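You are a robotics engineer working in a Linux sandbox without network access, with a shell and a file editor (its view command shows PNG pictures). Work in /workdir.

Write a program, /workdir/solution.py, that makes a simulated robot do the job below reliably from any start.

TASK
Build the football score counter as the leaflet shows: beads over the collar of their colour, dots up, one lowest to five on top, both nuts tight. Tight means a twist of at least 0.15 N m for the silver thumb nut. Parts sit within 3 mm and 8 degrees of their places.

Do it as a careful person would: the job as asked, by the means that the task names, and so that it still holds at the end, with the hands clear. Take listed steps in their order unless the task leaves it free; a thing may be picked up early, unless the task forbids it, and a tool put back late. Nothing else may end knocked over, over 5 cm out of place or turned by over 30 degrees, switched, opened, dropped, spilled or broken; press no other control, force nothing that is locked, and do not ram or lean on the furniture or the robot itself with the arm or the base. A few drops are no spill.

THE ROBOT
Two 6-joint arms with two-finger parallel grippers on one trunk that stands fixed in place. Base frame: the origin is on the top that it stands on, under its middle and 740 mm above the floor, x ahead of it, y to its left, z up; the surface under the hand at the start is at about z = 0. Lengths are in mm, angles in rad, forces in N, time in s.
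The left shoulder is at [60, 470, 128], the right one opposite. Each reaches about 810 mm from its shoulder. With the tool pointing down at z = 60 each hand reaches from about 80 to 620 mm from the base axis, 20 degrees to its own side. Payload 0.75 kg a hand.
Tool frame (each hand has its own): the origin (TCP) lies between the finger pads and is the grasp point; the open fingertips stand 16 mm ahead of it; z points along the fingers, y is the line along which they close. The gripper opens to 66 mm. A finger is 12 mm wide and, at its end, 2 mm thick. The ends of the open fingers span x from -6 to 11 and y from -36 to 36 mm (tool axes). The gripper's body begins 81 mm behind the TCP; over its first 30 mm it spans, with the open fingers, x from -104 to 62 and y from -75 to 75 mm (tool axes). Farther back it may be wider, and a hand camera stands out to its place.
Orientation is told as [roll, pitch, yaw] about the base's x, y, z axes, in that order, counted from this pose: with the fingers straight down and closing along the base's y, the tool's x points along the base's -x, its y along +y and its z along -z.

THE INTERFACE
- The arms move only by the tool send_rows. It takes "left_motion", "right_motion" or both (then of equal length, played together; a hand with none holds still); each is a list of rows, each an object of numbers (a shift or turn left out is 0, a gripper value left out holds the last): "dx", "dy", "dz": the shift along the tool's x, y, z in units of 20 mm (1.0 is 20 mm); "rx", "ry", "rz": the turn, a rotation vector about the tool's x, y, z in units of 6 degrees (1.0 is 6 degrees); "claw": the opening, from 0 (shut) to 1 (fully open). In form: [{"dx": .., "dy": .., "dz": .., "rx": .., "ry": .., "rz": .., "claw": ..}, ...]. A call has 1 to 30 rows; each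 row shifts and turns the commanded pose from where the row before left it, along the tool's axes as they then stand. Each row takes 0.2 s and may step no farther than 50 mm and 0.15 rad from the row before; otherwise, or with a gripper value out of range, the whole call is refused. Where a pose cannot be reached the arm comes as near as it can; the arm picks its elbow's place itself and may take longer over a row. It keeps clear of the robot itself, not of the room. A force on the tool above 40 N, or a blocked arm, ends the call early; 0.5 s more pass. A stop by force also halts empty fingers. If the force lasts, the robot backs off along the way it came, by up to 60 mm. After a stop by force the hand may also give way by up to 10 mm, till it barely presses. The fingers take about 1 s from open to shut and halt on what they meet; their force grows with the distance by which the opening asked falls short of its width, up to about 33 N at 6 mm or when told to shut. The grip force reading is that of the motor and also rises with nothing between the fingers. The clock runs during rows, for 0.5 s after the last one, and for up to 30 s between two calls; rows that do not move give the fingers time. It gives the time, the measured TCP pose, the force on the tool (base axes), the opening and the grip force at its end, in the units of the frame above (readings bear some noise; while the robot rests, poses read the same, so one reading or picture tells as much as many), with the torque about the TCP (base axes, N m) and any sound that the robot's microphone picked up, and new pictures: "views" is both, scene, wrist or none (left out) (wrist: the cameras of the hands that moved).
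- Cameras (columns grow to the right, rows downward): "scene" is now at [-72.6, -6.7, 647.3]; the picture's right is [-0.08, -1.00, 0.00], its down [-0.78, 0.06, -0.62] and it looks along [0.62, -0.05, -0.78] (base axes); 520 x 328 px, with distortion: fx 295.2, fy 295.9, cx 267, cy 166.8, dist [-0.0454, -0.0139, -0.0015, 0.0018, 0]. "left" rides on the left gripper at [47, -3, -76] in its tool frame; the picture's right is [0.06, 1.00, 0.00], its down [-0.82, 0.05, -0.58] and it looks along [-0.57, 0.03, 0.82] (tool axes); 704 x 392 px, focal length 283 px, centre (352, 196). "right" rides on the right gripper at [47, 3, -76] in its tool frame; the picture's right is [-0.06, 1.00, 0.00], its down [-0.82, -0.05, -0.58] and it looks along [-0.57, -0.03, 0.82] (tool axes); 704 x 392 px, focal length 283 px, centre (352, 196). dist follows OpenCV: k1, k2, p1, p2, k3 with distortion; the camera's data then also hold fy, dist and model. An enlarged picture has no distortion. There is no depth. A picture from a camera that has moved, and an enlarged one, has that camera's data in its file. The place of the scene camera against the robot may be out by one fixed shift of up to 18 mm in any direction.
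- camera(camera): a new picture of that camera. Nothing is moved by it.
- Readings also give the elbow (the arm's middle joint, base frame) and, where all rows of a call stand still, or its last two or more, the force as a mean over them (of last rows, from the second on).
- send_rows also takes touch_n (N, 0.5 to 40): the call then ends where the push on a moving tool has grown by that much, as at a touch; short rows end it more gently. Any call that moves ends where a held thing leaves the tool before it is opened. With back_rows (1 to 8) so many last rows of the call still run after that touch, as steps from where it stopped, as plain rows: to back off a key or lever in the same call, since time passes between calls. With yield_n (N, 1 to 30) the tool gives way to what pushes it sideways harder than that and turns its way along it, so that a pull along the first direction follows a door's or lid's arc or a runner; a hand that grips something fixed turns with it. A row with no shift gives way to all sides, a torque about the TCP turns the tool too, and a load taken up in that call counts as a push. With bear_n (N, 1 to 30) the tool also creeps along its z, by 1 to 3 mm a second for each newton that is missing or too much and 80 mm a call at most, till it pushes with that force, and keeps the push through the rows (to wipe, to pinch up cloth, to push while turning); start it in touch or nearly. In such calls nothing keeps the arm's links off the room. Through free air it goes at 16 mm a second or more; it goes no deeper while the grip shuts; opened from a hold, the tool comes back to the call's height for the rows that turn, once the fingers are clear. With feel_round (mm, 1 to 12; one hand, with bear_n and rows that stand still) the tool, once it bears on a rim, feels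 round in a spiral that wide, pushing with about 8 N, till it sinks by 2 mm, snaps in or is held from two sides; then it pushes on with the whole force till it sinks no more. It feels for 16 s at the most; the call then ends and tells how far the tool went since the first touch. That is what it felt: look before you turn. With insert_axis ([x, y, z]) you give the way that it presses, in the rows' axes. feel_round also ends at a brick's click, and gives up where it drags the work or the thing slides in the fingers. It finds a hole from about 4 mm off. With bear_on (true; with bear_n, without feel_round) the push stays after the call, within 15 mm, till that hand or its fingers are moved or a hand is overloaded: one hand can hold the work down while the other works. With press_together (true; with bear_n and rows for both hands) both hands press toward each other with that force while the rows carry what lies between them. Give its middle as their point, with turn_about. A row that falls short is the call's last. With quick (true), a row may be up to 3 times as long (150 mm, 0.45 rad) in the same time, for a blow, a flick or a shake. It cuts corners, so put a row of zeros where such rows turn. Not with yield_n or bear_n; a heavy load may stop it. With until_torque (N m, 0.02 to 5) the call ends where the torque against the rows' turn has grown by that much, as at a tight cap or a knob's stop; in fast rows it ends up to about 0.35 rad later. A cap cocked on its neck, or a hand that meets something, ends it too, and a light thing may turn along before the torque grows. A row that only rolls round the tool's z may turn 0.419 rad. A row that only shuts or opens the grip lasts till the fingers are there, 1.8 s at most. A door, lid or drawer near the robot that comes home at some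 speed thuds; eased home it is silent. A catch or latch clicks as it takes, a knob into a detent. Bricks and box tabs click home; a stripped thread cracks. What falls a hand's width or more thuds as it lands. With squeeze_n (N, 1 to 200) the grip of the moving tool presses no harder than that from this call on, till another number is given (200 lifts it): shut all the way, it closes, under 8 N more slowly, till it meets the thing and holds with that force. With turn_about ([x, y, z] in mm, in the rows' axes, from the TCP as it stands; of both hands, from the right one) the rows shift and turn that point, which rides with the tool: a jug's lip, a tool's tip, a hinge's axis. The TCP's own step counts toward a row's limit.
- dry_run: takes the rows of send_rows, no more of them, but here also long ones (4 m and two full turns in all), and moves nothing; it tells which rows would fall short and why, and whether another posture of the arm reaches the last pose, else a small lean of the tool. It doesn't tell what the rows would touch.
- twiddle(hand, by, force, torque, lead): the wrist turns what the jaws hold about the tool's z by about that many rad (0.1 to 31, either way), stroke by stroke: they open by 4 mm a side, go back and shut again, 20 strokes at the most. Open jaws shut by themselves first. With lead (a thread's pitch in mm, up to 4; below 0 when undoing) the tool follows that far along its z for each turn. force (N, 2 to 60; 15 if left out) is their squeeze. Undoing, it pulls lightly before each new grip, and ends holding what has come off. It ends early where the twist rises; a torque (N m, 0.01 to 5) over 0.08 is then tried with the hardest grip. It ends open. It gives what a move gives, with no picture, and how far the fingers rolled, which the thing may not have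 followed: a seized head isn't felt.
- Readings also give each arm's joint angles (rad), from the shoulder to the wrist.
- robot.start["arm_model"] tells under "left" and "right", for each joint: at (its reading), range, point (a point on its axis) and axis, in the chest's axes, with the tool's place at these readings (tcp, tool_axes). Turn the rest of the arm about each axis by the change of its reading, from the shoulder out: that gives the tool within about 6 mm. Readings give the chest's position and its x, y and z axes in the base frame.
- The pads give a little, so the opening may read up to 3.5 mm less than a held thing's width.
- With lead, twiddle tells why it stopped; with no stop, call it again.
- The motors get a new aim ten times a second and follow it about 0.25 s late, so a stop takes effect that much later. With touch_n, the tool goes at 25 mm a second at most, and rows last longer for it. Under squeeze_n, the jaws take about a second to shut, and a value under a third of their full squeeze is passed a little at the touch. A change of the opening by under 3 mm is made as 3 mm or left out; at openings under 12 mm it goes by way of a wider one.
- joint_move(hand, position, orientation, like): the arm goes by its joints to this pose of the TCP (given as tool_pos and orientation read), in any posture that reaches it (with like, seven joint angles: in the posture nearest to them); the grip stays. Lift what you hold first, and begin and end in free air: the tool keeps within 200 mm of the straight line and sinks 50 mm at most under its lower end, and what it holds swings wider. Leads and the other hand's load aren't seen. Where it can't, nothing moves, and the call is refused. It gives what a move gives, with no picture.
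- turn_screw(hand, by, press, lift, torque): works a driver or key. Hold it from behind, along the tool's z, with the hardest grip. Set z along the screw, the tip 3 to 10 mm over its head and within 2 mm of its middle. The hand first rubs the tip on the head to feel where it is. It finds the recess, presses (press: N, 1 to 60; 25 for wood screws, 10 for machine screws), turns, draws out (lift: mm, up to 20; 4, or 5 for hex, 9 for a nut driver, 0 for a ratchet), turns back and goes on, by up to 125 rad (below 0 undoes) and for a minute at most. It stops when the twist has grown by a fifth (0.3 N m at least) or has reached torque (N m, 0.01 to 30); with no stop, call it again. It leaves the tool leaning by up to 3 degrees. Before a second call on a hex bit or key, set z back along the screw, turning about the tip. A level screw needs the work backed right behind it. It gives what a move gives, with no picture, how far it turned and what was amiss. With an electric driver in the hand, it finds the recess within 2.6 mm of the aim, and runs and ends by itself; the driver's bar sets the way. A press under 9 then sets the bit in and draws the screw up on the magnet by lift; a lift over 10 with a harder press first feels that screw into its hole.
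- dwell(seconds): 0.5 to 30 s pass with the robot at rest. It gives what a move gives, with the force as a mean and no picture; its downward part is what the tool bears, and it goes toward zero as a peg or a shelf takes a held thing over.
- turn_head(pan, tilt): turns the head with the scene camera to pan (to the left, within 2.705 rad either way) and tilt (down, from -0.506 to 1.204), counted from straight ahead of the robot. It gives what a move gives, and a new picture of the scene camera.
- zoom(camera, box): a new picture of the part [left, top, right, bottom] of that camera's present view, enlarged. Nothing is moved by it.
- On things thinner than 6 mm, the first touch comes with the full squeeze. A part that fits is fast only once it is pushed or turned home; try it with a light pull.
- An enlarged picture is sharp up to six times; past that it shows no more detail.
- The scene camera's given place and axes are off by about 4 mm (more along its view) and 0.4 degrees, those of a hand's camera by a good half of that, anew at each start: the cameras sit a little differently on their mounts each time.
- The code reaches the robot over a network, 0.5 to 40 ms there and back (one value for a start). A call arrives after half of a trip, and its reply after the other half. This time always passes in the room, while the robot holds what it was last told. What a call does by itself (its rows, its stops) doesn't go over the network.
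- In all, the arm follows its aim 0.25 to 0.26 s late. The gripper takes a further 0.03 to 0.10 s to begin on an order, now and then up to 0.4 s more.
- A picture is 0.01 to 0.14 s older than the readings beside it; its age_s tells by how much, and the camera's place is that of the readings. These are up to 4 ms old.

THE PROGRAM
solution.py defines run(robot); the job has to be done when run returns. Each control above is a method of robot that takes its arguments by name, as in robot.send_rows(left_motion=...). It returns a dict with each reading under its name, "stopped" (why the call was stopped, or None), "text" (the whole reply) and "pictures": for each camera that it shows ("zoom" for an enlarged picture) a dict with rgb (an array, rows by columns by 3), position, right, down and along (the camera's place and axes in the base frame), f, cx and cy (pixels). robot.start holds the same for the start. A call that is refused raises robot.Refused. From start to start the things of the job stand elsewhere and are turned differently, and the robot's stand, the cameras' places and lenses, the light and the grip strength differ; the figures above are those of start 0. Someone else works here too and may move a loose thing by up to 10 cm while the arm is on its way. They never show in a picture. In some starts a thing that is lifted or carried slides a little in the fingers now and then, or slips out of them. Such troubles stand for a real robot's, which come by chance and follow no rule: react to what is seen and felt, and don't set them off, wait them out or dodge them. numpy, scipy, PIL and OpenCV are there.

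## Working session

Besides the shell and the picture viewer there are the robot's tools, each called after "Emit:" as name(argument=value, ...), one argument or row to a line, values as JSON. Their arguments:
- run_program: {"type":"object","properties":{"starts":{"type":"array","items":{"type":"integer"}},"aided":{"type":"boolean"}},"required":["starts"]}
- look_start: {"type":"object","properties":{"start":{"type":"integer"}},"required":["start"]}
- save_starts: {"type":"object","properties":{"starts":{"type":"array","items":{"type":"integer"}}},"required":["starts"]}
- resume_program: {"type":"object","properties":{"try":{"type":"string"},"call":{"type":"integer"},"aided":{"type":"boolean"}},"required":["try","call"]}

Start 0 reads:
time_s: 0.0
left_tool_pos: [325.0, 141.3, 226.9]
left_orientation: [0.011, 0.007, -0.002]
left_wrist_force: [-0.6, -1.0, -0.1]
left_torque: [-0.03, 0.01, 0.01]
left_opening: 66.1
left_grasp_force: 0.1
left_joint angles: [0.892, 0.227, 0.0, 1.279, 0.0, 1.648, 0.89]
left_elbow: [139.0, 372.2, 407.0]
right_tool_pos: [344.7, -82.4, 225.7]
right_orientation: [-0.012, 0.007, 0.002]
right_wrist_force: [-0.8, 0.1, -0.7]
right_torque: [0.05, -0.02, -0.02]
right_opening: 66.1
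right_grasp_force: 0.2
right_joint angles: [0.937, 0.469, 0.0, 0.909, -0.002, 1.775, 0.935]
right_elbow: [172.1, -318.0, 369.0]
chest position: [-0.3, -0.1, 127.9]
chest axes: [[1.0, 0.0, 0.0], [0.0, 1.0, 0.0], [0.0, 0.0, 1.0]]
head pan, tilt: [-0.077, 0.897]
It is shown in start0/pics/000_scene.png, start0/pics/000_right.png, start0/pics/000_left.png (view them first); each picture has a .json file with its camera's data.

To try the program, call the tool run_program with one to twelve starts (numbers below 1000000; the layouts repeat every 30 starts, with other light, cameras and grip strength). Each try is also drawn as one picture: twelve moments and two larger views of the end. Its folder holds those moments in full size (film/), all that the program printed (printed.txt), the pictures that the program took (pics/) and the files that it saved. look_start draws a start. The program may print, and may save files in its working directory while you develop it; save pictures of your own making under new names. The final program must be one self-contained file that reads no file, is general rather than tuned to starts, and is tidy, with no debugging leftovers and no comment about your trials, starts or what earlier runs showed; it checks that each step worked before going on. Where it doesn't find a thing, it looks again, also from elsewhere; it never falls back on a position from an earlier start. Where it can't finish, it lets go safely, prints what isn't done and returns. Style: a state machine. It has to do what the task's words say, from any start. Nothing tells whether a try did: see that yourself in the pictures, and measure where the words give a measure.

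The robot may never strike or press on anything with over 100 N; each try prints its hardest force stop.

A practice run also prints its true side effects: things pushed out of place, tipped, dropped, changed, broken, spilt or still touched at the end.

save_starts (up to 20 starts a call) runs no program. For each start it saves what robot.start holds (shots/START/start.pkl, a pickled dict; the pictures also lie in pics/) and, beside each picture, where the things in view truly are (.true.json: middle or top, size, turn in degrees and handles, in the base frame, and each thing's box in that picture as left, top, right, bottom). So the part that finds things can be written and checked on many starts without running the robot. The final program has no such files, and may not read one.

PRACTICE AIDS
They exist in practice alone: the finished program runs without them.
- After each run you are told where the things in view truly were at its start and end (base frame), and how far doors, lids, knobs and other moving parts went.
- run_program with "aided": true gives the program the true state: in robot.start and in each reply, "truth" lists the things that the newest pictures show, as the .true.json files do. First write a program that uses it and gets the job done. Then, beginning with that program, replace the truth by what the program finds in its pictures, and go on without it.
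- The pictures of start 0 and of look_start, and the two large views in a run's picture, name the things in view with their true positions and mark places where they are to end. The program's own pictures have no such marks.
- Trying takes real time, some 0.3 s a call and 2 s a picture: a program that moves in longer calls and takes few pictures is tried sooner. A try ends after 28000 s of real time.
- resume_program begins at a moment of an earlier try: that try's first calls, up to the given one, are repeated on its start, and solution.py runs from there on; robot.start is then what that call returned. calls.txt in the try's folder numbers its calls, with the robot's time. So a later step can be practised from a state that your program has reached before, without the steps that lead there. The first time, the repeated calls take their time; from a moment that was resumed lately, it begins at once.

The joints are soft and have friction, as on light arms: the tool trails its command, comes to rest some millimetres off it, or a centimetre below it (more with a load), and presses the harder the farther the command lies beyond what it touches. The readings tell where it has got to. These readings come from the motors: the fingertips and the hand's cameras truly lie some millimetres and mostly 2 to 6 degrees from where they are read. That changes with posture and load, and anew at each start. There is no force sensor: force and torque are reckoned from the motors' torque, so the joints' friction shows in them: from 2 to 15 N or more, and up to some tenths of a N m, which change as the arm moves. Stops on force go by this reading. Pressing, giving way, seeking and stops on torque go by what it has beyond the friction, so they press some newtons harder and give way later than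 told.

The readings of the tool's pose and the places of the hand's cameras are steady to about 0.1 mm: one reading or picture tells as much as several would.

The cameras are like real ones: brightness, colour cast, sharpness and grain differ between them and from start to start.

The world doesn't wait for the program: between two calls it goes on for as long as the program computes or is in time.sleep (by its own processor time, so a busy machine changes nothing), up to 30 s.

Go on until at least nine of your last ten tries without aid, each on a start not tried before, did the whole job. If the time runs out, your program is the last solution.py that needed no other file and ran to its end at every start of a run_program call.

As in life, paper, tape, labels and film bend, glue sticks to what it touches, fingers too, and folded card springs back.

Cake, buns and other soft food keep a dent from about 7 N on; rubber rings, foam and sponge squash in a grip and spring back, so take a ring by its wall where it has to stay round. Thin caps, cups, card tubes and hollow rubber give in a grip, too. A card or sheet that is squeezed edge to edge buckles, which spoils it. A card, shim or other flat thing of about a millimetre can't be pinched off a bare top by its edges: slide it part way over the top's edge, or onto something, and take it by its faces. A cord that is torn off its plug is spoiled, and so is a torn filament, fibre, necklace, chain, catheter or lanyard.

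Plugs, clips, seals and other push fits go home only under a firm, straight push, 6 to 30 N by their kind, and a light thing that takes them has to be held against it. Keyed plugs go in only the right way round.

```bash
cd /workdir; ls -laR . | head -50; cat start0/pics/*.json; nproc; free -g; python3 -V
```

```text
.:
total 16
drwxr-xr-x  4 agent agent 4096 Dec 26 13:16 .
drwxr-xr-x 22 root  root  4096 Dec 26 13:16 ..
drwxr-xr-x  2 agent agent 4096 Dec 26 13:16 pics
drwxr-xr-x  3 agent agent 4096 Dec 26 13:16 start0

./pics:
total 8
drwxr-xr-x 2 agent agent 4096 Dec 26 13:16 .
drwxr-xr-x 4 agent agent 4096 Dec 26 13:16 ..

./start0:
total 12
drwxr-xr-x 3 agent agent 4096 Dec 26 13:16 .
drwxr-xr-x 4 agent agent 4096 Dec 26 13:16 ..
drwxr-xr-x 2 agent agent 4096 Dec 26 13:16 pics

./start0/pics:
total 1104
drwxr-xr-x 2 agent agent   4096 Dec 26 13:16 .
drwxr-xr-x 3 agent agent   4096 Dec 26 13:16 ..
-rw-r--r-- 1 agent agent    194 Jan  1  1970 000_left.json
-rw-r--r-- 1 agent agent 423300 Jan  1  1970 000_left.png
-rw-r--r-- 1 agent agent    195 Jan  1  1970 000_right.json
-rw-r--r-- 1 agent agent 386754 Jan  1  1970 000_right.png
-rw-r--r-- 1 agent agent    274 Jan  1  1970 000_scene.json
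-rw-r--r-- 1 agent agent 293426 Jan  1  1970 000_scene.png
{"position": [278.7, 137.5, 302.5], "right": [-0.0582, 0.9982, 0.0116], "down": [0.8204, 0.0412, 0.5702], "along": [0.5688, 0.0426, -0.8213], "f": 283.2, "cx": 352.0, "cy": 196.0, "age_s": 0.02}{"position": [297.9, -78.8, 301.8], "right": [0.0585, 0.9982, -0.0109], "down": [0.8206, -0.0419, 0.57], "along": [0.5685, -0.0423, -0.8216], "f": 283.2, "cx": 352.0, "cy": 196.0, "age_s": 0.043}{"position": [-72.6, -6.7, 647.3], "right": [-0.0774, -0.997, 0.0], "down": [-0.7789, 0.0604, -0.6242], "along": [0.6223, -0.0483, -0.7813], "f": 295.2, "cx": 267.0, "cy": 166.8, "fy": 295.9, "dist": [-0.0454, -0.0139, -0.0015, 0.0018, 0], "model": "radial", "age_s": 0.045}2
               total        used        free      shared  buff/cache   available
Mem:               3           0           3           0           0           3
Swap:              0           0           0
Python 3.13.15
```

View /workdir/start0/pics/000_scene.png

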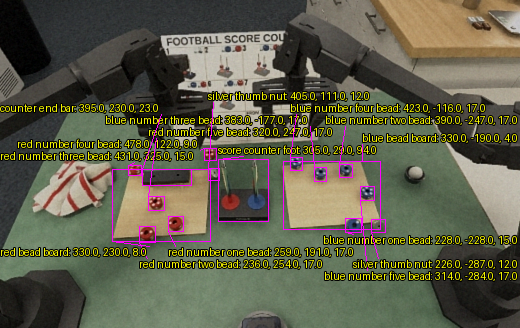

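View /workdir/start0/pics/000_right.png

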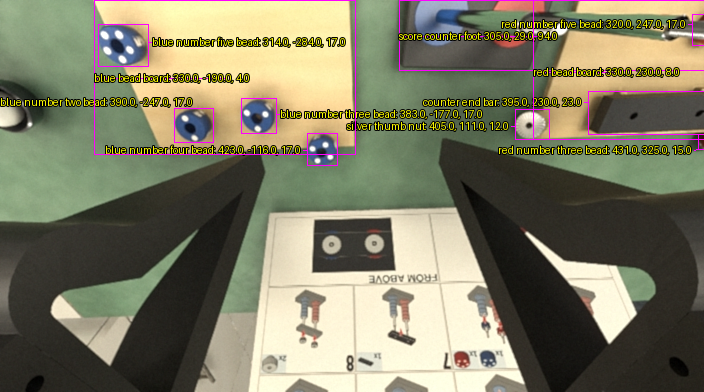

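View /workdir/start0/pics/000_left.png

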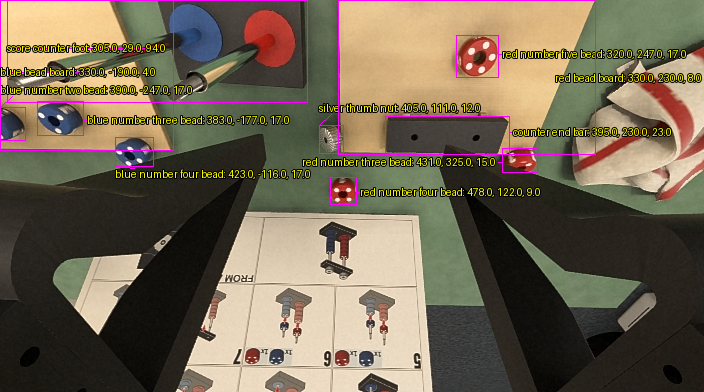

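Emit:
save_starts(
  starts=[0,1,2,3,4,5,6,7,8,9,10,11,12,13,14,15,16,17,18,19],
)

```text
shots/0: start.pkl, pics/000_scene.true.json, pics/000_right.true.json, pics/000_left.true.json
shots/1: start.pkl, pics/000_scene.true.json, pics/000_right.true.json, pics/000_left.true.json
shots/2: start.pkl, pics/000_scene.true.json, pics/000_right.true.json, pics/000_left.true.json
shots/3: start.pkl, pics/000_scene.true.json, pics/000_right.true.json, pics/000_left.true.json
shots/4: start.pkl, pics/000_scene.true.json, pics/000_right.true.json, pics/000_left.true.json
shots/5: start.pkl, pics/000_scene.true.json, pics/000_right.true.json, pics/000_left.true.json
shots/6: start.pkl, pics/000_scene.true.json, pics/000_right.true.json, pics/000_left.true.json
shots/7: start.pkl, pics/000_scene.true.json, pics/000_right.true.json, pics/000_left.true.json
shots/8: start.pkl, pics/000_scene.true.json, pics/000_right.true.json, pics/000_left.true.json
shots/9: start.pkl, pics/000_scene.true.json, pics/000_right.true.json, pics/000_left.true.json
shots/10: start.pkl, pics/000_scene.true.json, pics/000_right.true.json, pics/000_left.true.json
shots/11: start.pkl, pics/000_scene.true.json, pics/000_right.true.json, pics/000_left.true.json
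shots/12: start.pkl, pics/000_scene.true.json, pics/000_right.true.json, pics/000_left.true.json
shots/13: start.pkl, pics/000_scene.true.json, pics/000_right.true.json, pics/000_left.true.json
shots/14: start.pkl, pics/000_scene.true.json, pics/000_right.true.json, pics/000_left.true.json
shots/15: start.pkl, pics/000_scene.true.json, pics/000_right.true.json, pics/000_left.true.json
shots/16: start.pkl, pics/000_scene.true.json, pics/000_right.true.json, pics/000_left.true.json
shots/17: start.pkl, pics/000_scene.true.json, pics/000_right.true.json, pics/000_left.true.json
shots/18: start.pkl, pics/000_scene.true.json, pics/000_right.true.json, pics/000_left.true.json
shots/19: start.pkl, pics/000_scene.true.json, pics/000_right.true.json, pics/000_left.true.json
```

Emit:
look_start(
  start=1,
)

```text
time_s: 0.0
left_tool_pos: [332.0, 254.0, 257.5]
left_orientation: [0.005, 0.007, 0.0]
left_wrist_force: [0.0, -0.8, 0.5]
left_torque: [0.03, -0.05, 0.0]
left_opening: 65.9
left_grasp_force: 0.1
left_joint angles: [0.67, -0.03, 0.0, 1.508, 0.002, 1.672, 0.668]
left_elbow: [100.0, 439.2, 430.1]
right_tool_pos: [350.0, -53.5, 224.8]
right_orientation: [-0.012, 0.009, 0.002]
right_wrist_force: [-0.5, -0.5, -1.0]
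right_torque: [-0.02, -0.03, -0.01]
right_opening: 65.9
right_grasp_force: 0.2
right_joint angles: [0.962, 0.625, 0.0, 0.648, 0.0, 1.885, 0.96]
right_elbow: [188.2, -285.8, 337.2]
chest position: [-0.0, -0.0, 128.1]
chest axes: [[1.0, 0.0, 0.0], [0.0, 1.0, 0.0], [0.0, 0.0, 1.0]]
head pan, tilt: [0.182, 0.904]
pictures: runs/002_start1/pics/000_scene.png, runs/002_start1/pics/000_right.png, runs/002_start1/pics/000_left.png
```

Emit:
save_starts(
  starts=[20,21,22,23,24,25,26,27,28,29,30,31,32,33,34,35,36,37,38,39],
)

```text
shots/20: start.pkl, pics/000_scene.true.json, pics/000_right.true.json, pics/000_left.true.json
shots/21: start.pkl, pics/000_scene.true.json, pics/000_right.true.json, pics/000_left.true.json
shots/22: start.pkl, pics/000_scene.true.json, pics/000_right.true.json, pics/000_left.true.json
shots/23: start.pkl, pics/000_scene.true.json, pics/000_right.true.json, pics/000_left.true.json
shots/24: start.pkl, pics/000_scene.true.json, pics/000_right.true.json, pics/000_left.true.json
shots/25: start.pkl, pics/000_scene.true.json, pics/000_right.true.json, pics/000_left.true.json
shots/26: start.pkl, pics/000_scene.true.json, pics/000_right.true.json, pics/000_left.true.json
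shots/27: start.pkl, pics/000_scene.true.json, pics/000_right.true.json, pics/000_left.true.json
shots/28: start.pkl, pics/000_scene.true.json, pics/000_right.true.json, pics/000_left.true.json
shots/29: start.pkl, pics/000_scene.true.json, pics/000_right.true.json, pics/000_left.true.json
shots/30: start.pkl, pics/000_scene.true.json, pics/000_right.true.json, pics/000_left.true.json
shots/31: start.pkl, pics/000_scene.true.json, pics/000_right.true.json, pics/000_left.true.json
shots/32: start.pkl, pics/000_scene.true.json, pics/000_right.true.json, pics/000_left.true.json
shots/33: start.pkl, pics/000_scene.true.json, pics/000_right.true.json, pics/000_left.true.json
shots/34: start.pkl, pics/000_scene.true.json, pics/000_right.true.json, pics/000_left.true.json
shots/35: start.pkl, pics/000_scene.true.json, pics/000_right.true.json, pics/000_left.true.json
shots/36: start.pkl, pics/000_scene.true.json, pics/000_right.true.json, pics/000_left.true.json
shots/37: start.pkl, pics/000_scene.true.json, pics/000_right.true.json, pics/000_left.true.json
shots/38: start.pkl, pics/000_scene.true.json, pics/000_right.true.json, pics/000_left.true.json
shots/39: start.pkl, pics/000_scene.true.json, pics/000_right.true.json, pics/000_left.true.json
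```

```bash
cd /workdir; ls shots/0 shots/0/pics; cat shots/0/pics/000_scene.true.json; python3 -c "
import pickle
d=pickle.load(open('shots/0/start.pkl','rb'))
for k,v in d.items():
    if k=='pictures':
        for c,p in v.items(): print(c,{a:(b if a!='rgb' else b.shape) for a,b in p.items()})
    else: print(k,repr(v))
"; pip list 2>/dev/null
```

```text
shots/0:
pics
start.pkl

shots/0/pics:
000_left.json
000_left.png
000_left.true.json
000_right.json
000_right.png
000_right.true.json
000_scene.json
000_scene.png
000_scene.true.json
{"time_s": 0.0, "things": [{"name": "score counter foot", "centre": [305.0, 29.0, 94.0], "size": [120.0, 82.0, 187.0], "yaw": -93.0, "tilt": 0, "foot_top_z": [0.0, 187.0], "box": [218, 159, 268, 221]}, {"name": "red number one bead", "centre": [259.0, 191.0, 17.0], "size": [32.0, 32.0, 18.0], "yaw": -169.0, "tilt": 0, "foot_top_z": [8.0, 26.0], "box": [168, 216, 183, 231]}, {"name": "red number two bead", "centre": [236.0, 254.0, 17.0], "size": [32.0, 32.0, 18.0], "yaw": -174.0, "tilt": 0, "foot_top_z": [8.0, 26.0], "box": [139, 226, 155, 242]}, {"name": "red number three bead", "centre": [431.0, 325.0, 15.0], "size": [32.0, 32.0, 18.0], "yaw": 11.0, "tilt": 30, "foot_top_z": [-2.0, 32.0], "box": [128, 165, 141, 175]}, {"name": "red number four bead", "centre": [478.0, 122.0, 9.0], "size": [32.0, 32.0, 18.0], "yaw": -42.0, "tilt": 0, "foot_top_z": [0.0, 18.0], "box": [204, 148, 216, 160]}, {"name": "red number five bead", "centre": [320.0, 247.0, 17.0], "size": [32.0, 32.0, 18.0], "yaw": -31.0, "tilt": 0, "foot_top_z": [8.0, 26.0], "box": [148, 196, 164, 210]}, {"name": "blue number one bead", "centre": [228.0, -228.0, 15.0], "size": [32.0, 32.0, 18.0], "yaw": 44.0, "tilt": 28, "foot_top_z": [-4.0, 33.0], "box": [345, 218, 361, 232]},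 {"name": "blue number two bead", "centre": [390.0, -247.0, 17.0], "size": [32.0, 32.0, 18.0], "yaw": 97.0, "tilt": 0, "foot_top_z": [8.0, 26.0], "box": [339, 164, 352, 177]}, {"name": "blue number three bead", "centre": [383.0, -177.0, 17.0], "size": [32.0, 32.0, 18.0], "yaw": 83.0, "tilt": 0, "foot_top_z": [8.0, 26.0], "box": [314, 167, 326, 181]}, {"name": "blue number four bead", "centre": [423.0, -116.0, 17.0], "size": [32.0, 32.0, 18.0], "yaw": 60.0, "tilt": 0, "foot_top_z": [8.0, 26.0], "box": [290, 157, 302, 170]}, {"name": "blue number five bead", "centre": [314.0, -284.0, 17.0], "size": [32.0, 32.0, 18.0], "yaw": -127.0, "tilt": 0, "foot_top_z": [8.0, 26.0], "box": [360, 186, 374, 200]}, {"name": "counter end bar", "centre": [395.0, 230.0, 23.0], "size": [120.0, 36.0, 14.0], "yaw": -90.0, "tilt": 0, "foot_top_z": [16.0, 30.0], "box": [142, 169, 191, 185]}, {"name": "silver thumb nut", "centre": [405.0, 111.0, 12.0], "size": [28.0, 28.0, 19.0], "yaw": 44.0, "tilt": 50, "foot_top_z": [-9.0, 33.0], "box": [208, 168, 219, 180]}, {"name": "silver thumb nut", "centre": [226.0, -287.0, 12.0], "size": [28.0, 28.0, 19.0], "yaw": -26.0, "tilt": 53, "foot_top_z": [-7.0, 32.0], "box": [371, 219, 385, 232]}, {"name": "red bead board", "centre": [330.0, 230.0, 8.0], "size": [220.0, 190.0, 16.0], "yaw": -90.0, "tilt": 0, "foot_top_z": [0.0, 16.0], "box": [112, 169, 210, 241]}, {"name": "blue bead board", "centre": [330.0, -190.0, 4.0], "size": [220.0, 190.0, 8.0], "yaw": -90.0, "tilt": 0, "foot_top_z": [0.0, 8.0], "box": [283, 161, 380, 229]}]}stopped None
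text 'time_s: 0.0\nleft_tool_pos: [325.0, 141.3, 226.9]\nleft_orientation: [0.011, 0.007, -0.002]\nleft_wrist_force: [-0.6, -1.0, -0.1]\nleft_torque: [-0.03, 0.01, 0.01]\nleft_opening: 66.1\nleft_grasp_force: 0.1\nleft_joint angles: [0.892, 0.227, 0.0, 1.279, 0.0, 1.648, 0.89]\nleft_elbow: [139.0, 372.2, 407.0]\nright_tool_pos: [344.7, -82.4, 225.7]\nright_orientation: [-0.012, 0.007, 0.002]\nright_wrist_force: [-0.8, 0.1, -0.7]\nright_torque: [0.05, -0.02, -0.02]\nright_opening: 66.1\nright_grasp_force: 0.2\nright_joint angles: [0.937, 0.469, 0.0, 0.909, -0.002, 1.775, 0.935]\nright_elbow: [172.1, -318.0, 369.0]\nchest position: [-0.3, -0.1, 127.9]\nchest axes: [[1.0, 0.0, 0.0], [0.0, 1.0, 0.0], [0.0, 0.0, 1.0]]\nhead pan, tilt: [-0.077, 0.897]'
time_s 0.0
left_tool_pos [325.0, 141.3, 226.9]
left_orientation [0.011, 0.007, -0.002]
left_wrist_force [-0.6, -1.0, -0.1]
left_torque [-0.03, 0.01, 0.01]
left_opening 66.1
left_grasp_force 0.1
left_joint angles [0.892, 0.227, 0.0, 1.279, 0.0, 1.648, 0.89]
left_elbow [139.0, 372.2, 407.0]
right_tool_pos [344.7, -82.4, 225.7]
right_orientation [-0.012, 0.007, 0.002]
right_wrist_force [-0.8, 0.1, -0.7]
right_torque [0.05, -0.02, -0.02]
right_opening 66.1
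right_grasp_force 0.2
right_joint angles [0.937, 0.469, 0.0, 0.909, -0.002, 1.775, 0.935]
right_elbow [172.1, -318.0, 369.0]
chest position [-0.3, -0.1, 127.9]
chest axes [[1.0, 0.0, 0.0], [0.0, 1.0, 0.0], [0.0, 0.0, 1.0]]
head pan, tilt [-0.077, 0.897]
scene {'position': array([-72.6,  -6.7, 647.3]), 'right': array([-0.0774, -0.997 ,  0.    ]), 'down': array([-0.7789,  0.0604, -0.6242]), 'along': array([ 0.6223, -0.0483, -0.7813]), 'f': 295.2, 'cx': 267.0, 'cy': 166.8, 'fy': 295.9, 'dist': array([-0.0454, -0.0139, -0.0015,  0.0018,  0.    ]), 'model': 'radial', 'age_s': 0.045, 'rgb': (328, 520, 3)}
right {'position': array([297.9, -78.8, 301.8]), 'right': array([ 0.0585,  0.9982, -0.0109]), 'down': array([ 0.8206, -0.0419,  0.57  ]), 'along': array([ 0.5685, -0.0423, -0.8216]), 'f': 283.2, 'cx': 352.0, 'cy': 196.0, 'age_s': 0.043, 'rgb': (392, 704, 3)}
left {'position': array([278.7, 137.5, 302.5]), 'right': array([-0.0582,  0.9982,  0.0116]), 'down': array([0.8204, 0.0412, 0.5702]), 'along': array([ 0.5688,  0.0426, -0.8213]), 'f': 283.2, 'cx': 352.0, 'cy': 196.0, 'age_s': 0.02, 'rgb': (392, 704, 3)}
arm_model {'left': {'at': [0.89256, 0.22602, 0.0, 1.27933, -0.00087, 1.64829, 0.89082], 'range': [[-3.05433, 3.05433], [-1.81514, 1.22173], [0.0, 0.0], [0.03491, 3.10669], [-3.05433, 3.05433], [-1.8326, 2.19911], [-3.05433, 3.05433]], 'point': [[60.0, 470.0, -48.0], [60.0, 470.0, 0.0], [60.0, 470.0, 0.0], [138.6, 372.5, 279.1], [263.8, 217.1, 292.1], [326.4, 139.3, 298.6], [325.7, 140.4, 193.9]], 'axis': [[0.0, 0.0, -1.0], [0.7787, 0.6274, 0.0], [0.0, 0.0, 0.0], [0.7787, 0.6274, 0.0], [-0.6261, 0.777, -0.0653], [0.7786, 0.6275, 0.0008], [0.007, -0.01, 0.9999]], 'slides': [False, False, False, False, False, False, False], 'tcp': [325.1, 141.3, 98.9], 'tool_axes': [[-1.0, 0.0009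, 0.0063], [0.001, 1.0, 0.01], [-0.0062, 0.01, -0.9999]]}, 'right': {'at': [0.93794, 0.47019, 0.0, 0.90967, -0.00105, 1.77552, 0.93532], 'range': [[-3.05433, 3.05433], [-1.81514, 1.22173], [0.0, 0.0], [0.03491, 3.10669], [-3.05433, 3.05433], [-1.8326, 2.19911], [-3.05433, 3.05433]], 'point': [[60.0, -470.0, -48.0], [60.0, -470.0, 0.0], [60.0, -470.0, 0.0], [171.8, -317.6, 240.5], [287.9, -159.3, 278.5], [346.0, -80.1, 297.5], [345.2, -81.3, 192.8]], 'axis': [[0.0, 0.0, 1.0], [-0.8063, 0.5914, 0.0], [0.0, 0.0, 0.0], [-0.8063, 0.5914, 0.0], [0.5807, 0.7917, 0.1899], [-0.8062, 0.5916, -0.001], [-0.0073, -0.0116, -0.9999]], 'slides': [False, False, False, False, False, False, False], 'tcp': [344.6, -82.4, 97.8], 'tool_axes': [[-1.0, -0.0016, 0.0065], [-0.0017, 0.9999, -0.0116], [-0.0065, -0.0116, -0.9999]]}}
```

View /workdir/runs/002_start1/pics/000_scene.png

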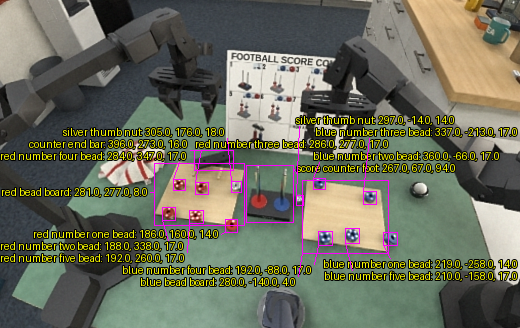

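```bash
cd /workdir; mkdir -p tmp; cat > tmp/m.py <<'E'
import pickle, json, numpy as np, cv2
ims=[]
for s in range(12):
    d=pickle.load(open(f'shots/{s}/start.pkl','rb'))
    ims.append(d['pictures']['scene']['rgb'])
rows=[np.hstack(ims[i*3:i*3+3]) for i in range(4)]
cv2.imwrite('tmp/m.png',np.vstack(rows)[:,:,::-1])
for s in range(40):
    t=json.load(open(f'shots/{s}/pics/000_scene.true.json'))['things']
    print(s, ' | '.join(f"{x['name'].replace('number ','').replace(' bead','').replace('silver thumb ','').replace('counter ','').replace('score ','')} {int(x['centre'][0])},{int(x['centre'][1])},{int(x['centre'][2])} y{int(x['yaw'])} t{x['tilt']}" for x in t if s<12 or 'number' not in x['name']))
E
python3 tmp/m.py; python3 -c "import scipy,cv2,numpy;print(scipy.__version__,cv2.__version__,numpy.__version__)"
```

```text
0 foot 305,29,94 y-93 t0 | red one 259,191,17 y-169 t0 | red two 236,254,17 y-174 t0 | red three 431,325,15 y11 t30 | red four 478,122,9 y-42 t0 | red five 320,247,17 y-31 t0 | blue one 228,-228,15 y44 t28 | blue two 390,-247,17 y97 t0 | blue three 383,-177,17 y83 t0 | blue four 423,-116,17 y60 t0 | blue five 314,-284,17 y-127 t0 | end bar 395,230,23 y-90 t0 | nut 405,111,12 y44 t50 | nut 226,-287,12 y-26 t53 | red board 330,230,8 y-90 t0 | blue board 330,-190,4 y-90 t0
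1 foot 267,67,94 y-89 t0 | red one 186,160,14 y83 t23 | red two 188,338,17 y94 t0 | red three 286,277,17 y-89 t0 | red four 284,347,17 y-89 t0 | red five 192,260,17 y-38 t0 | blue one 219,-258,14 y39 t25 | blue two 360,-66,17 y124 t0 | blue three 337,-213,17 y42 t0 | blue four 192,-88,17 y-27 t0 | blue five 210,-158,17 y121 t0 | end bar 396,273,16 y127 t8 | nut 305,176,18 y-107 t0 | nut 297,-14,14 y-3 t90 | blue board 280,-140,4 y-90 t0 | red board 281,277,8 y-89 t0
2 foot 302,8,94 y-21 t0 | red one 286,156,17 y135 t0 | red two 255,312,17 y-80 t0 | red three 335,230,17 y-90 t0 | red four 335,300,17 y-90 t0 | red five 270,230,17 y-90 t0 | blue one 434,-180,14 y102 t24 | blue two 431,-117,15 y44 t31 | blue three 306,-91,17 y-141 t0 | blue four 354,-171,17 y135 t0 | blue five 277,-201,17 y164 t0 | end bar 440,314,14 y-158 t6 | nut 448,131,10 y-60 t0 | nut 294,-284,18 y82 t0 | blue board 330,-190,4 y-90 t0 | red board 330,230,8 y-90 t0
3 foot 305,89,94 y-88 t0 | red one 186,194,17 y21 t0 | red two 197,376,17 y-166 t0 | red three 307,323,17 y-19 t0 | red four 366,198,17 y51 t0 | red five 206,251,17 y-139 t0 | blue one 177,-253,17 y-21 t0 | blue two 301,-184,17 y67 t0 | blue three 212,-184,17 y54 t0 | blue four 316,-109,17 y-10 t0 | blue five 361,-182,17 y171 t0 | end bar 382,297,15 y90 t28 | nut 435,229,10 y106 t0 | nut 351,-59,18 y115 t0 | leaflet 564,-21,133 y-87 t0 | blue board 273,-155,4 y-95 t0
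4 foot 255,-45,94 y-99 t0 | red one 235,116,17 y-147 t0 | red two 232,289,17 y-144 t0 | red three 351,64,15 y112 t32 | red four 424,254,9 y58 t0 | red five 202,211,17 y41 t0 | blue one 237,-210,17 y151 t0 | blue two 310,-177,17 y-21 t0 | blue three 249,-358,14 y-13 t24 | blue four 377,-343,17 y81 t0 | blue five 378,-223,17 y175 t0 | end bar 379,166,18 y-167 t12 | nut 409,91,10 y58 t0 | nut 342,-283,18 y-164 t0 | red board 280,180,8 y-90 t0 | table football ball 405,-459,22 y91 t0
5 foot 320,-90,94 y162 t0 | red one 279,44,17 y-63 t0 | red two 244,222,17 y28 t0 | red three 328,148,17 y-135 t0 | red four 335,200,17 y-90 t0 | red five 252,126,17 y101 t0 | blue one 437,-213,13 y-71 t20 | blue two 433,-270,14 y1 t25 | blue three 260,-258,17 y150 t0 | blue four 332,-241,17 y87 t0 | blue five 327,-312,17 y13 t0 | end bar 444,205,16 y-132 t9 | nut 387,111,18 y-122 t0 | nut 271,-345,18 y-167 t0 | red board 330,130,8 y-90 t0 | blue board 330,-290,4 y-90 t0
6 foot 253,42,94 y-16 t0 | red one 141,131,17 y137 t0 | red two 141,279,17 y26 t0 | red three 297,325,17 y72 t0 | red four 235,300,17 y-90 t0 | red five 165,214,17 y-114 t0 | blue one 321,-224,17 y2 t0 | blue two 239,-256,17 y40 t0 | blue three 312,-307,17 y93 t0 | blue four 329,-94,14 y-65 t24 | blue five 168,-281,17 y-152 t0 | end bar 339,212,14 y-27 t6 | nut 227,248,18 y-55 t0 | nut 292,-154,18 y123 t0 | leaflet 522,-18,133 y-90 t0 | blue board 233,-206,4 y-88 t0
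7 foot 265,-33,94 y130 t0 | red one 263,139,17 y167 t0 | red two 264,270,17 y129 t0 | red three 339,101,17 y-42 t0 | red four 341,279,17 y28 t0 | red five 278,212,17 y-33 t0 | blue one 286,-273,17 y0 t0 | blue two 407,-329,17 y69 t0 | blue three 395,-139,17 y169 t0 | blue four 382,-245,17 y-154 t0 | blue five 313,-200,17 y22 t0 | end bar 437,259,14 y174 t6 | nut 435,169,12 y-18 t49 | nut 293,-323,18 y68 t0 | red board 330,180,8 y-90 t0 | blue board 329,-246,4 y-85 t0
8 foot 264,27,94 y120 t0 | red one 238,183,17 y-3 t0 | red two 294,347,15 y43 t28 | red three 337,258,17 y-55 t0 | red four 456,130,9 y-41 t0 | red five 270,230,17 y-90 t0 | blue one 409,-108,17 y166 t0 | blue two 330,-116,17 y23 t0 | blue three 250,-135,17 y-178 t0 | blue four 299,-180,17 y83 t0 | blue five 400,-287,17 y-147 t0 | end bar 432,256,19 y138 t12 | nut 385,104,12 y-78 t45 | nut 325,-297,18 y-123 t0 | red board 330,230,8 y-90 t0 | blue board 330,-190,4 y-90 t0
9 foot 346,-32,94 y95 t0 | red one 315,84,17 y-50 t0 | red two 232,289,14 y23 t25 | red three 411,257,17 y65 t0 | red four 377,76,17 y29 t0 | red five 289,183,17 y141 t0 | blue one 403,-236,17 y-85 t0 | blue two 227,-203,14 y135 t26 | blue three 271,-132,17 y-164 t0 | blue four 254,-334,17 y-10 t0 | blue five 399,-178,17 y149 t0 | end bar 462,79,7 y97 t0 | nut 405,192,18 y102 t0 | nut 419,-289,18 y-173 t0 | red board 330,180,8 y-90 t0 | blue board 330,-240,4 y-90 t0
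10 foot 240,-34,94 y-166 t0 | red one 125,65,14 y-43 t23 | red two 128,288,9 y55 t0 | red three 435,225,9 y-154 t0 | red four 370,178,9 y-32 t0 | red five 153,143,17 y-152 t0 | blue one 258,-362,13 y-88 t20 | blue two 263,-207,17 y30 t0 | blue three 165,-122,14 y-94 t24 | blue four 170,-357,15 y153 t27 | blue five 181,-254,17 y-125 t0 | end bar 234,231,19 y-8 t9 | nut 302,73,18 y-131 t0 | nut 287,-144,18 y161 t0 | leaflet 494,-71,133 y-89 t0 | red board 225,160,8 y-88 t0
11 foot 260,20,94 y-90 t0 | red one 225,137,17 y-124 t0 | red two 290,335,17 y53 t0 | red three 425,209,9 y6 t0 | red four 290,170,17 y-166 t0 | red five 191,237,17 y93 t0 | blue one 346,-293,17 y49 t0 | blue two 321,-72,14 y-44 t25 | blue three 386,-223,14 y-148 t21 | blue four 212,-81,17 y170 t0 | blue five 233,-174,17 y-65 t0 | end bar 345,230,23 y-90 t0 | nut 385,120,10 y-81 t3 | nut 280,-282,18 y169 t0 | blue board 280,-190,4 y-90 t0 | leaflet 560,-52,133 y-87 t0
12 foot 233,-37,94 y82 t0 | end bar 295,180,23 y-90 t0 | nut 380,146,10 y52 t0 | nut 320,-300,18 y92 t0 | red board 230,180,8 y-90 t0 | blue board 233,-240,4 y-89 t0
13 foot 275,55,94 y-90 t0 | end bar 345,280,23 y-90 t0 | nut 405,233,10 y-61 t0 | nut 301,-244,18 y-90 t0 | blue board 280,-140,4 y-90 t0 | red board 280,280,8 y-90 t0
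14 foot 289,76,94 y-34 t0 | end bar 420,168,7 y98 t0 | nut 298,295,18 y113 t0 | nut 215,-194,18 y56 t0 | blue board 293,-140,4 y-84 t0 | red board 280,280,8 y-90 t0
15 foot 337,11,94 y-84 t0 | end bar 470,271,7 y82 t0 | nut 380,319,18 y-74 t0 | nut 368,-266,18 y77 t0 | red board 327,230,8 y-91 t0 | blue board 330,-190,4 y-90 t0
16 foot 289,51,94 y-16 t0 | end bar 434,359,14 y-39 t7 | nut 381,160,12 y141 t49 | nut 247,-167,18 y-70 t0 | blue board 328,-151,4 y-88 t0 | leaflet 597,-47,133 y-87 t0
17 foot 277,67,94 y-171 t0 | end bar 312,282,20 y-52 t5 | nut 329,191,18 y171 t0 | nut 170,-64,12 y105 t45 | blue board 280,-140,4 y-90 t0 | leaflet 541,41,133 y-95 t0
18 foot 356,1,94 y7 t0 | end bar 380,264,23 y-145 t9 | nut 466,125,10 y-36 t0 | nut 300,-139,18 y137 t0 | blue board 330,-192,4 y-93 t0 | red board 330,230,8 y-90 t0
19 foot 161,62,94 y127 t0 | end bar 295,280,23 y-90 t0 | nut 232,175,18 y-71 t0 | nut 243,-249,18 y132 t0 | leaflet 489,-16,133 y-90 t0 | blue board 223,-141,4 y-90 t0
20 foot 347,11,94 y31 t0 | end bar 469,225,7 y-83 t0 | nut 419,124,18 y-8 t0 | nut 402,-98,18 y65 t0 | blue board 330,-190,4 y-90 t0 | red board 330,230,8 y-90 t0
21 foot 350,-48,94 y-164 t0 | end bar 444,271,15 y33 t8 | nut 467,168,10 y16 t0 | nut 425,-357,12 y-91 t49 | blue board 330,-240,4 y-90 t0 | red board 330,180,8 y-90 t0
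22 foot 328,-53,94 y-166 t0 | end bar 436,237,14 y140 t7 | nut 344,97,18 y-96 t0 | nut 323,-291,18 y158 t0 | blue board 330,-240,4 y-90 t0 | red board 330,180,8 y-90 t0
23 foot 189,46,94 y7 t0 | end bar 295,230,23 y-90 t0 | nut 301,112,10 y-84 t4 | nut 100,-322,10 y163 t180 | leaflet 487,28,133 y-87 t0 | red board 230,230,8 y-90 t0
24 foot 327,-28,94 y89 t0 | end bar 374,248,20 y-120 t16 | nut 379,98,18 y-179 t0 | nut 243,-184,18 y89 t0 | blue board 333,-237,4 y-89 t0 | red board 330,180,8 y-90 t0
25 foot 298,91,94 y166 t0 | end bar 395,280,23 y-90 t0 | nut 328,279,18 y-146 t0 | nut 422,-180,18 y-110 t0 | blue board 330,-140,4 y-90 t0 | red board 330,280,8 y-90 t0
26 foot 288,-22,94 y-96 t0 | end bar 347,173,23 y-92 t0 | nut 326,269,18 y-68 t0 | nut 370,-226,18 y-22 t0 | red board 282,176,8 y-92 t0 | blue board 280,-240,4 y-90 t0
27 foot 321,78,94 y153 t0 | end bar 394,240,23 y93 t0 | nut 466,224,10 y62 t0 | nut 427,-61,12 y-78 t49 | red board 330,280,8 y-90 t0 | blue board 325,-139,4 y-89 t0
28 foot 298,41,94 y8 t0 | end bar 415,321,15 y180 t0 | nut 347,211,18 y101 t0 | nut 429,-226,18 y-36 t0 | red board 330,230,8 y-90 t0 | blue board 333,-192,4 y-86 t0
29 foot 310,56,94 y-102 t0 | end bar 405,377,12 y137 t17 | nut 366,297,18 y-152 t0 | nut 197,-85,18 y122 t0 | blue board 280,-140,4 y-90 t0 | red board 280,280,8 y-90 t0
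30 foot 305,29,94 y-93 t0 | end bar 395,230,23 y-90 t0 | nut 405,111,12 y44 t50 | nut 226,-287,12 y-26 t53 | red board 330,230,8 y-90 t0 | blue board 330,-190,4 y-90 t0
31 foot 267,67,94 y-89 t0 | end bar 396,273,16 y127 t8 | nut 305,176,18 y-107 t0 | nut 297,-14,14 y-3 t90 | blue board 280,-140,4 y-90 t0 | red board 281,277,8 y-89 t0
32 foot 302,8,94 y-21 t0 | end bar 440,314,14 y-158 t6 | nut 448,131,10 y-60 t0 | nut 294,-284,18 y82 t0 | red board 330,230,8 y-90 t0 | blue board 330,-190,4 y-90 t0
33 foot 305,89,94 y-88 t0 | end bar 382,297,15 y90 t28 | nut 435,229,10 y106 t0 | nut 351,-59,18 y115 t0 | leaflet 564,-21,133 y-87 t0 | blue board 273,-155,4 y-95 t0
34 foot 255,-45,94 y-99 t0 | end bar 379,166,18 y-167 t12 | nut 409,91,10 y58 t0 | nut 342,-283,18 y-164 t0 | blue board 293,-239,4 y-88 t0 | red board 280,180,8 y-90 t0
35 foot 320,-90,94 y162 t0 | end bar 444,205,16 y-132 t9 | nut 387,111,18 y-122 t0 | nut 271,-345,18 y-167 t0 | blue board 330,-290,4 y-90 t0 | red board 330,130,8 y-90 t0
36 foot 253,42,94 y-16 t0 | end bar 339,212,14 y-27 t6 | nut 227,248,18 y-55 t0 | nut 292,-154,18 y123 t0 | leaflet 522,-18,133 y-90 t0 | red board 230,230,8 y-90 t0
37 foot 265,-33,94 y130 t0 | end bar 437,259,14 y174 t6 | nut 435,169,12 y-18 t49 | nut 293,-323,18 y68 t0 | red board 330,180,8 y-90 t0 | blue board 329,-246,4 y-85 t0
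38 foot 264,27,94 y120 t0 | end bar 432,256,19 y138 t12 | nut 385,104,12 y-78 t45 | nut 325,-297,18 y-123 t0 | red board 330,230,8 y-90 t0 | blue board 330,-190,4 y-90 t0
39 foot 346,-32,94 y95 t0 | end bar 462,79,7 y97 t0 | nut 405,192,18 y102 t0 | nut 419,-289,18 y-173 t0 | red board 330,180,8 y-90 t0 | blue board 330,-240,4 y-90 t0
1.16.1 4.12.0 2.3.5
```

View /workdir/tmp/m.png

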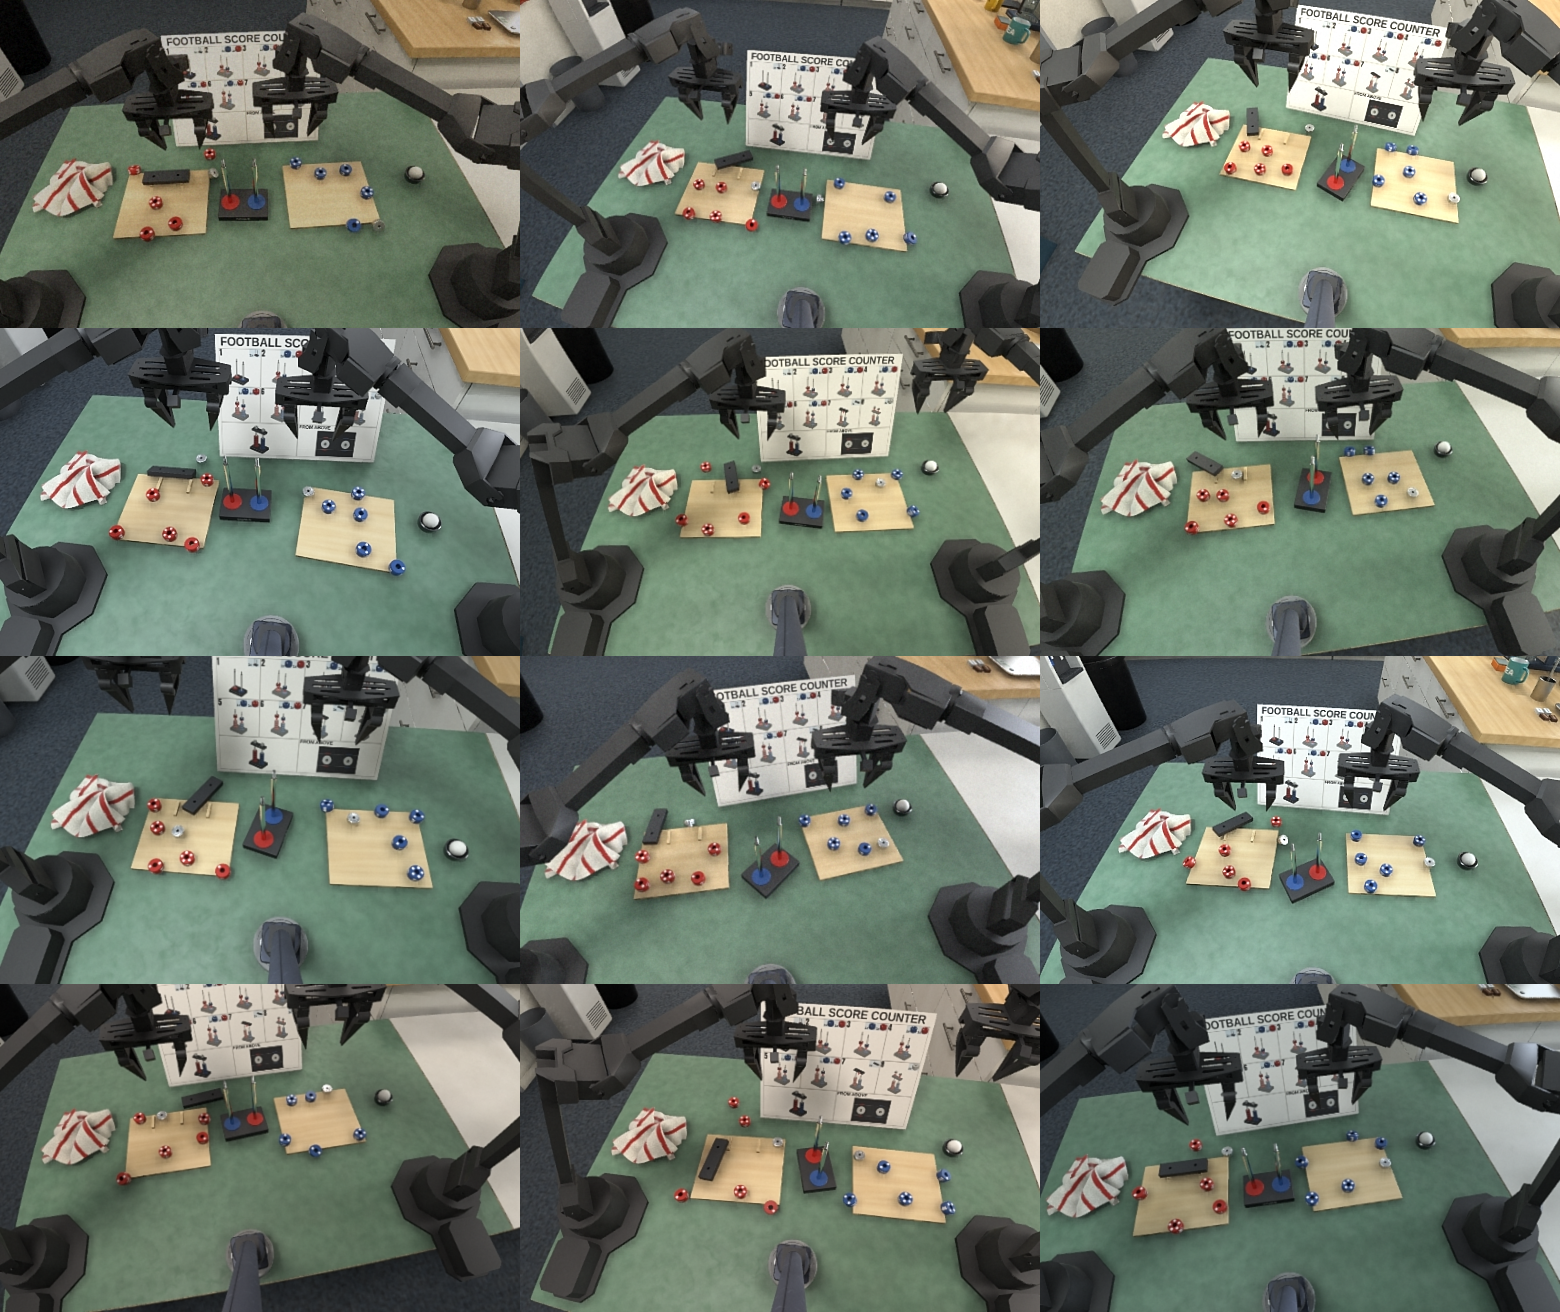

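```bash
cd /workdir; cat > solution.py <<'E'
import numpy as np, os, sys, time
def run(robot):
    print(os.getcwd(), sys.version, os.cpu_count(), [a for a in dir(robot) if not a.startswith('_')])
    print(robot.start.get('truth'))
    r=robot.send_rows(left_motion=[dict(dy=2.0,dx=.5)]*4,right_motion=[dict(dy=-2.0,dx=.5)]*4,views='both')
    print(r['text'])
    print(r.keys())
    r=robot.zoom(camera='scene',box=[150,20,330,160])
    print(r['text']); print({k:v for k,v in r['pictures']['zoom'].items() if k!='rgb'}, r['pictures']['zoom']['rgb'].shape)
    for b in ([160,40,245,100],[240,40,325,100],[160,90,245,150],[240,90,325,150],[200,150,290,230],[110,150,220,245],[280,150,390,245]):
        r=robot.zoom(camera='scene',box=b)
        print({k:v for k,v in r['pictures']['zoom'].items() if k!='rgb'}, r['pictures']['zoom']['rgb'].shape, r.get('time_s'))
    r=robot.zoom(camera='left',box=[300,100,400,200])
    print({k:v for k,v in r['pictures']['zoom'].items() if k!='rgb'}, r['pictures']['zoom']['rgb'].shape, r.get('time_s'))
    print(r.get('truth'))
E
```

```text
(no output)
```

Emit:
run_program(
  starts=[0],
  aided=true,
)

```text
start 0: the program ran to its end; ended at 2 s after 10 calls; force stops 0; side effects: none; picture: runs/004_start0/film.png
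truly, at the start (base frame, mm): score counter foot middle [305.0, 29.0, 94.0], turned -93.0 degrees; red number one bead middle [259.0, 191.0, 17.0], turned -169.0 degrees; red number two bead middle [236.0, 254.0, 17.0], turned -174.0 degrees; red number three bead middle [431.0, 325.0, 15.0], turned 11.0 degrees; red number four bead middle [478.0, 122.0, 9.0], turned -42.0 degrees; red number five bead middle [320.0, 247.0, 17.0], turned -31.0 degrees; blue number one bead middle [228.0, -228.0, 15.0], turned 44.0 degrees; blue number two bead middle [390.0, -247.0, 17.0], turned 97.0 degrees; blue number three bead middle [383.0, -177.0, 17.0], turned 83.0 degrees; blue number four bead middle [423.0, -116.0, 17.0], turned 60.0 degrees; blue number five bead middle [314.0, -284.0, 17.0], turned -127.0 degrees; counter end bar middle [395.0, 230.0, 23.0], turned -90.0 degrees; silver thumb nut middle [405.0, 111.0, 12.0], turned 44.0 degrees; silver thumb nut middle [226.0, -287.0, 12.0], turned -26.0 degrees; red bead board middle [330.0, 230.0, 8.0], turned -90.0 degrees; blue bead board middle [330.0, -190.0, 4.0], turned -90.0 degrees
truly, at the end (base frame, mm): score counter foot middle [305.0, 29.0, 94.0], turned -93.0 degrees; red number one bead middle [259.0, 191.0, 17.0], turned -169.0 degrees; red number two bead middle [236.0, 254.0, 17.0], turned -174.0 degrees; red number three bead middle [431.0, 325.0, 15.0], turned 11.0 degrees; red number four bead middle [478.0, 122.0, 9.0], turned -42.0 degrees; red number five bead middle [320.0, 247.0, 17.0], turned -31.0 degrees; blue number one bead middle [228.0, -228.0, 15.0], turned 44.0 degrees; blue number two bead middle [390.0, -247.0, 17.0], turned 97.0 degrees; blue number three bead middle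 [383.0, -177.0, 17.0], turned 83.0 degrees; blue number four bead middle [423.0, -116.0, 17.0], turned 60.0 degrees; blue number five bead middle [314.0, -284.0, 17.0], turned -127.0 degrees; counter end bar middle [395.0, 230.0, 23.0], turned -90.0 degrees; silver thumb nut middle [405.0, 111.0, 12.0], turned 44.0 degrees; silver thumb nut middle [226.0, -287.0, 12.0], turned -26.0 degrees; blue bead board middle [330.0, -190.0, 4.0], turned -90.0 degrees; red bead board middle [330.0, 230.0, 8.0], turned -90.0 degrees
 0.0101]), 'down': array([0.8219, 0.0428, 0.5681]), 'along': array([ 0.5667,  0.0418, -0.8229]), 'f': 1110.1, 'cx': 359.8, 'cy': 376.3, 'age_s': 0.039} (392, 704, 3) None
[{'name': 'score counter foot', 'centre': [305.0, 29.0, 94.0], 'size': [120.0, 82.0, 187.0], 'yaw': -93.0, 'tilt': 0, 'foot_top_z': [0.0, 187.0]}, {'name': 'red number one bead', 'centre': [259.0, 191.0, 17.0], 'size': [32.0, 32.0, 18.0], 'yaw': -169.0, 'tilt': 0, 'foot_top_z': [8.0, 26.0]}, {'name': 'red number two bead', 'centre': [236.0, 254.0, 17.0], 'size': [32.0, 32.0, 18.0], 'yaw': -174.0, 'tilt': 0, 'foot_top_z': [8.0, 26.0]}, {'name': 'red number three bead', 'centre': [431.0, 325.0, 15.0], 'size': [32.0, 32.0, 18.0], 'yaw': 11.0, 'tilt': 30, 'foot_top_z': [-2.0, 32.0]}, {'name': 'red number four bead', 'centre': [478.0, 122.0, 9.0], 'size': [32.0, 32.0, 18.0], 'yaw': -42.0, 'tilt': 0, 'foot_top_z': [0.0, 18.0]}, {'name': 'red number five bead', 'centre': [320.0, 247.0, 17.0], 'size': [32.0, 32.0, 18.0], 'yaw': -31.0, 'tilt': 0, 'foot_top_z': [8.0, 26.0]}, {'name': 'blue number one bead', 'centre': [228.0, -228.0, 15.0], 'size': [32.0, 32.0, 18.0], 'yaw': 44.0, 'tilt': 28, 'foot_top_z': [-4.0, 33.0]}, {'name': 'blue number two bead', 'centre': [390.0, -247.0, 17.0], 'size': [32.0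, 32.0, 18.0], 'yaw': 97.0, 'tilt': 0, 'foot_top_z': [8.0, 26.0]}, {'name': 'blue number three bead', 'centre': [383.0, -177.0, 17.0], 'size': [32.0, 32.0, 18.0], 'yaw': 83.0, 'tilt': 0, 'foot_top_z': [8.0, 26.0]}, {'name': 'blue number four bead', 'centre': [423.0, -116.0, 17.0], 'size': [32.0, 32.0, 18.0], 'yaw': 60.0, 'tilt': 0, 'foot_top_z': [8.0, 26.0]}, {'name': 'blue number five bead', 'centre': [314.0, -284.0, 17.0], 'size': [32.0, 32.0, 18.0], 'yaw': -127.0, 'tilt': 0, 'foot_top_z': [8.0, 26.0]}, {'name': 'counter end bar', 'centre': [395.0, 230.0, 23.0], 'size': [120.0, 36.0, 14.0], 'yaw': -90.0, 'tilt': 0, 'foot_top_z': [16.0, 30.0]}, {'name': 'silver thumb nut', 'centre': [405.0, 111.0, 12.0], 'size': [28.0, 28.0, 19.0], 'yaw': 44.0, 'tilt': 50, 'foot_top_z': [-9.0, 33.0]}, {'name': 'silver thumb nut', 'centre': [226.0, -287.0, 12.0], 'size': [28.0, 28.0, 19.0], 'yaw': -26.0, 'tilt': 53, 'foot_top_z': [-7.0, 32.0]}, {'name': 'blue bead board', 'centre': [330.0, -190.0, 4.0], 'size': [220.0, 190.0, 8.0], 'yaw': -90.0, 'tilt': 0, 'foot_top_z': [0.0, 8.0]}, {'name': 'red bead board', 'centre': [330.0, 230.0, 8.0], 'size': [220.0, 190.0, 16.0], 'yaw': -90.0, 'tilt': 0, 'foot_top_z': [0.0, 16.0]}]
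```

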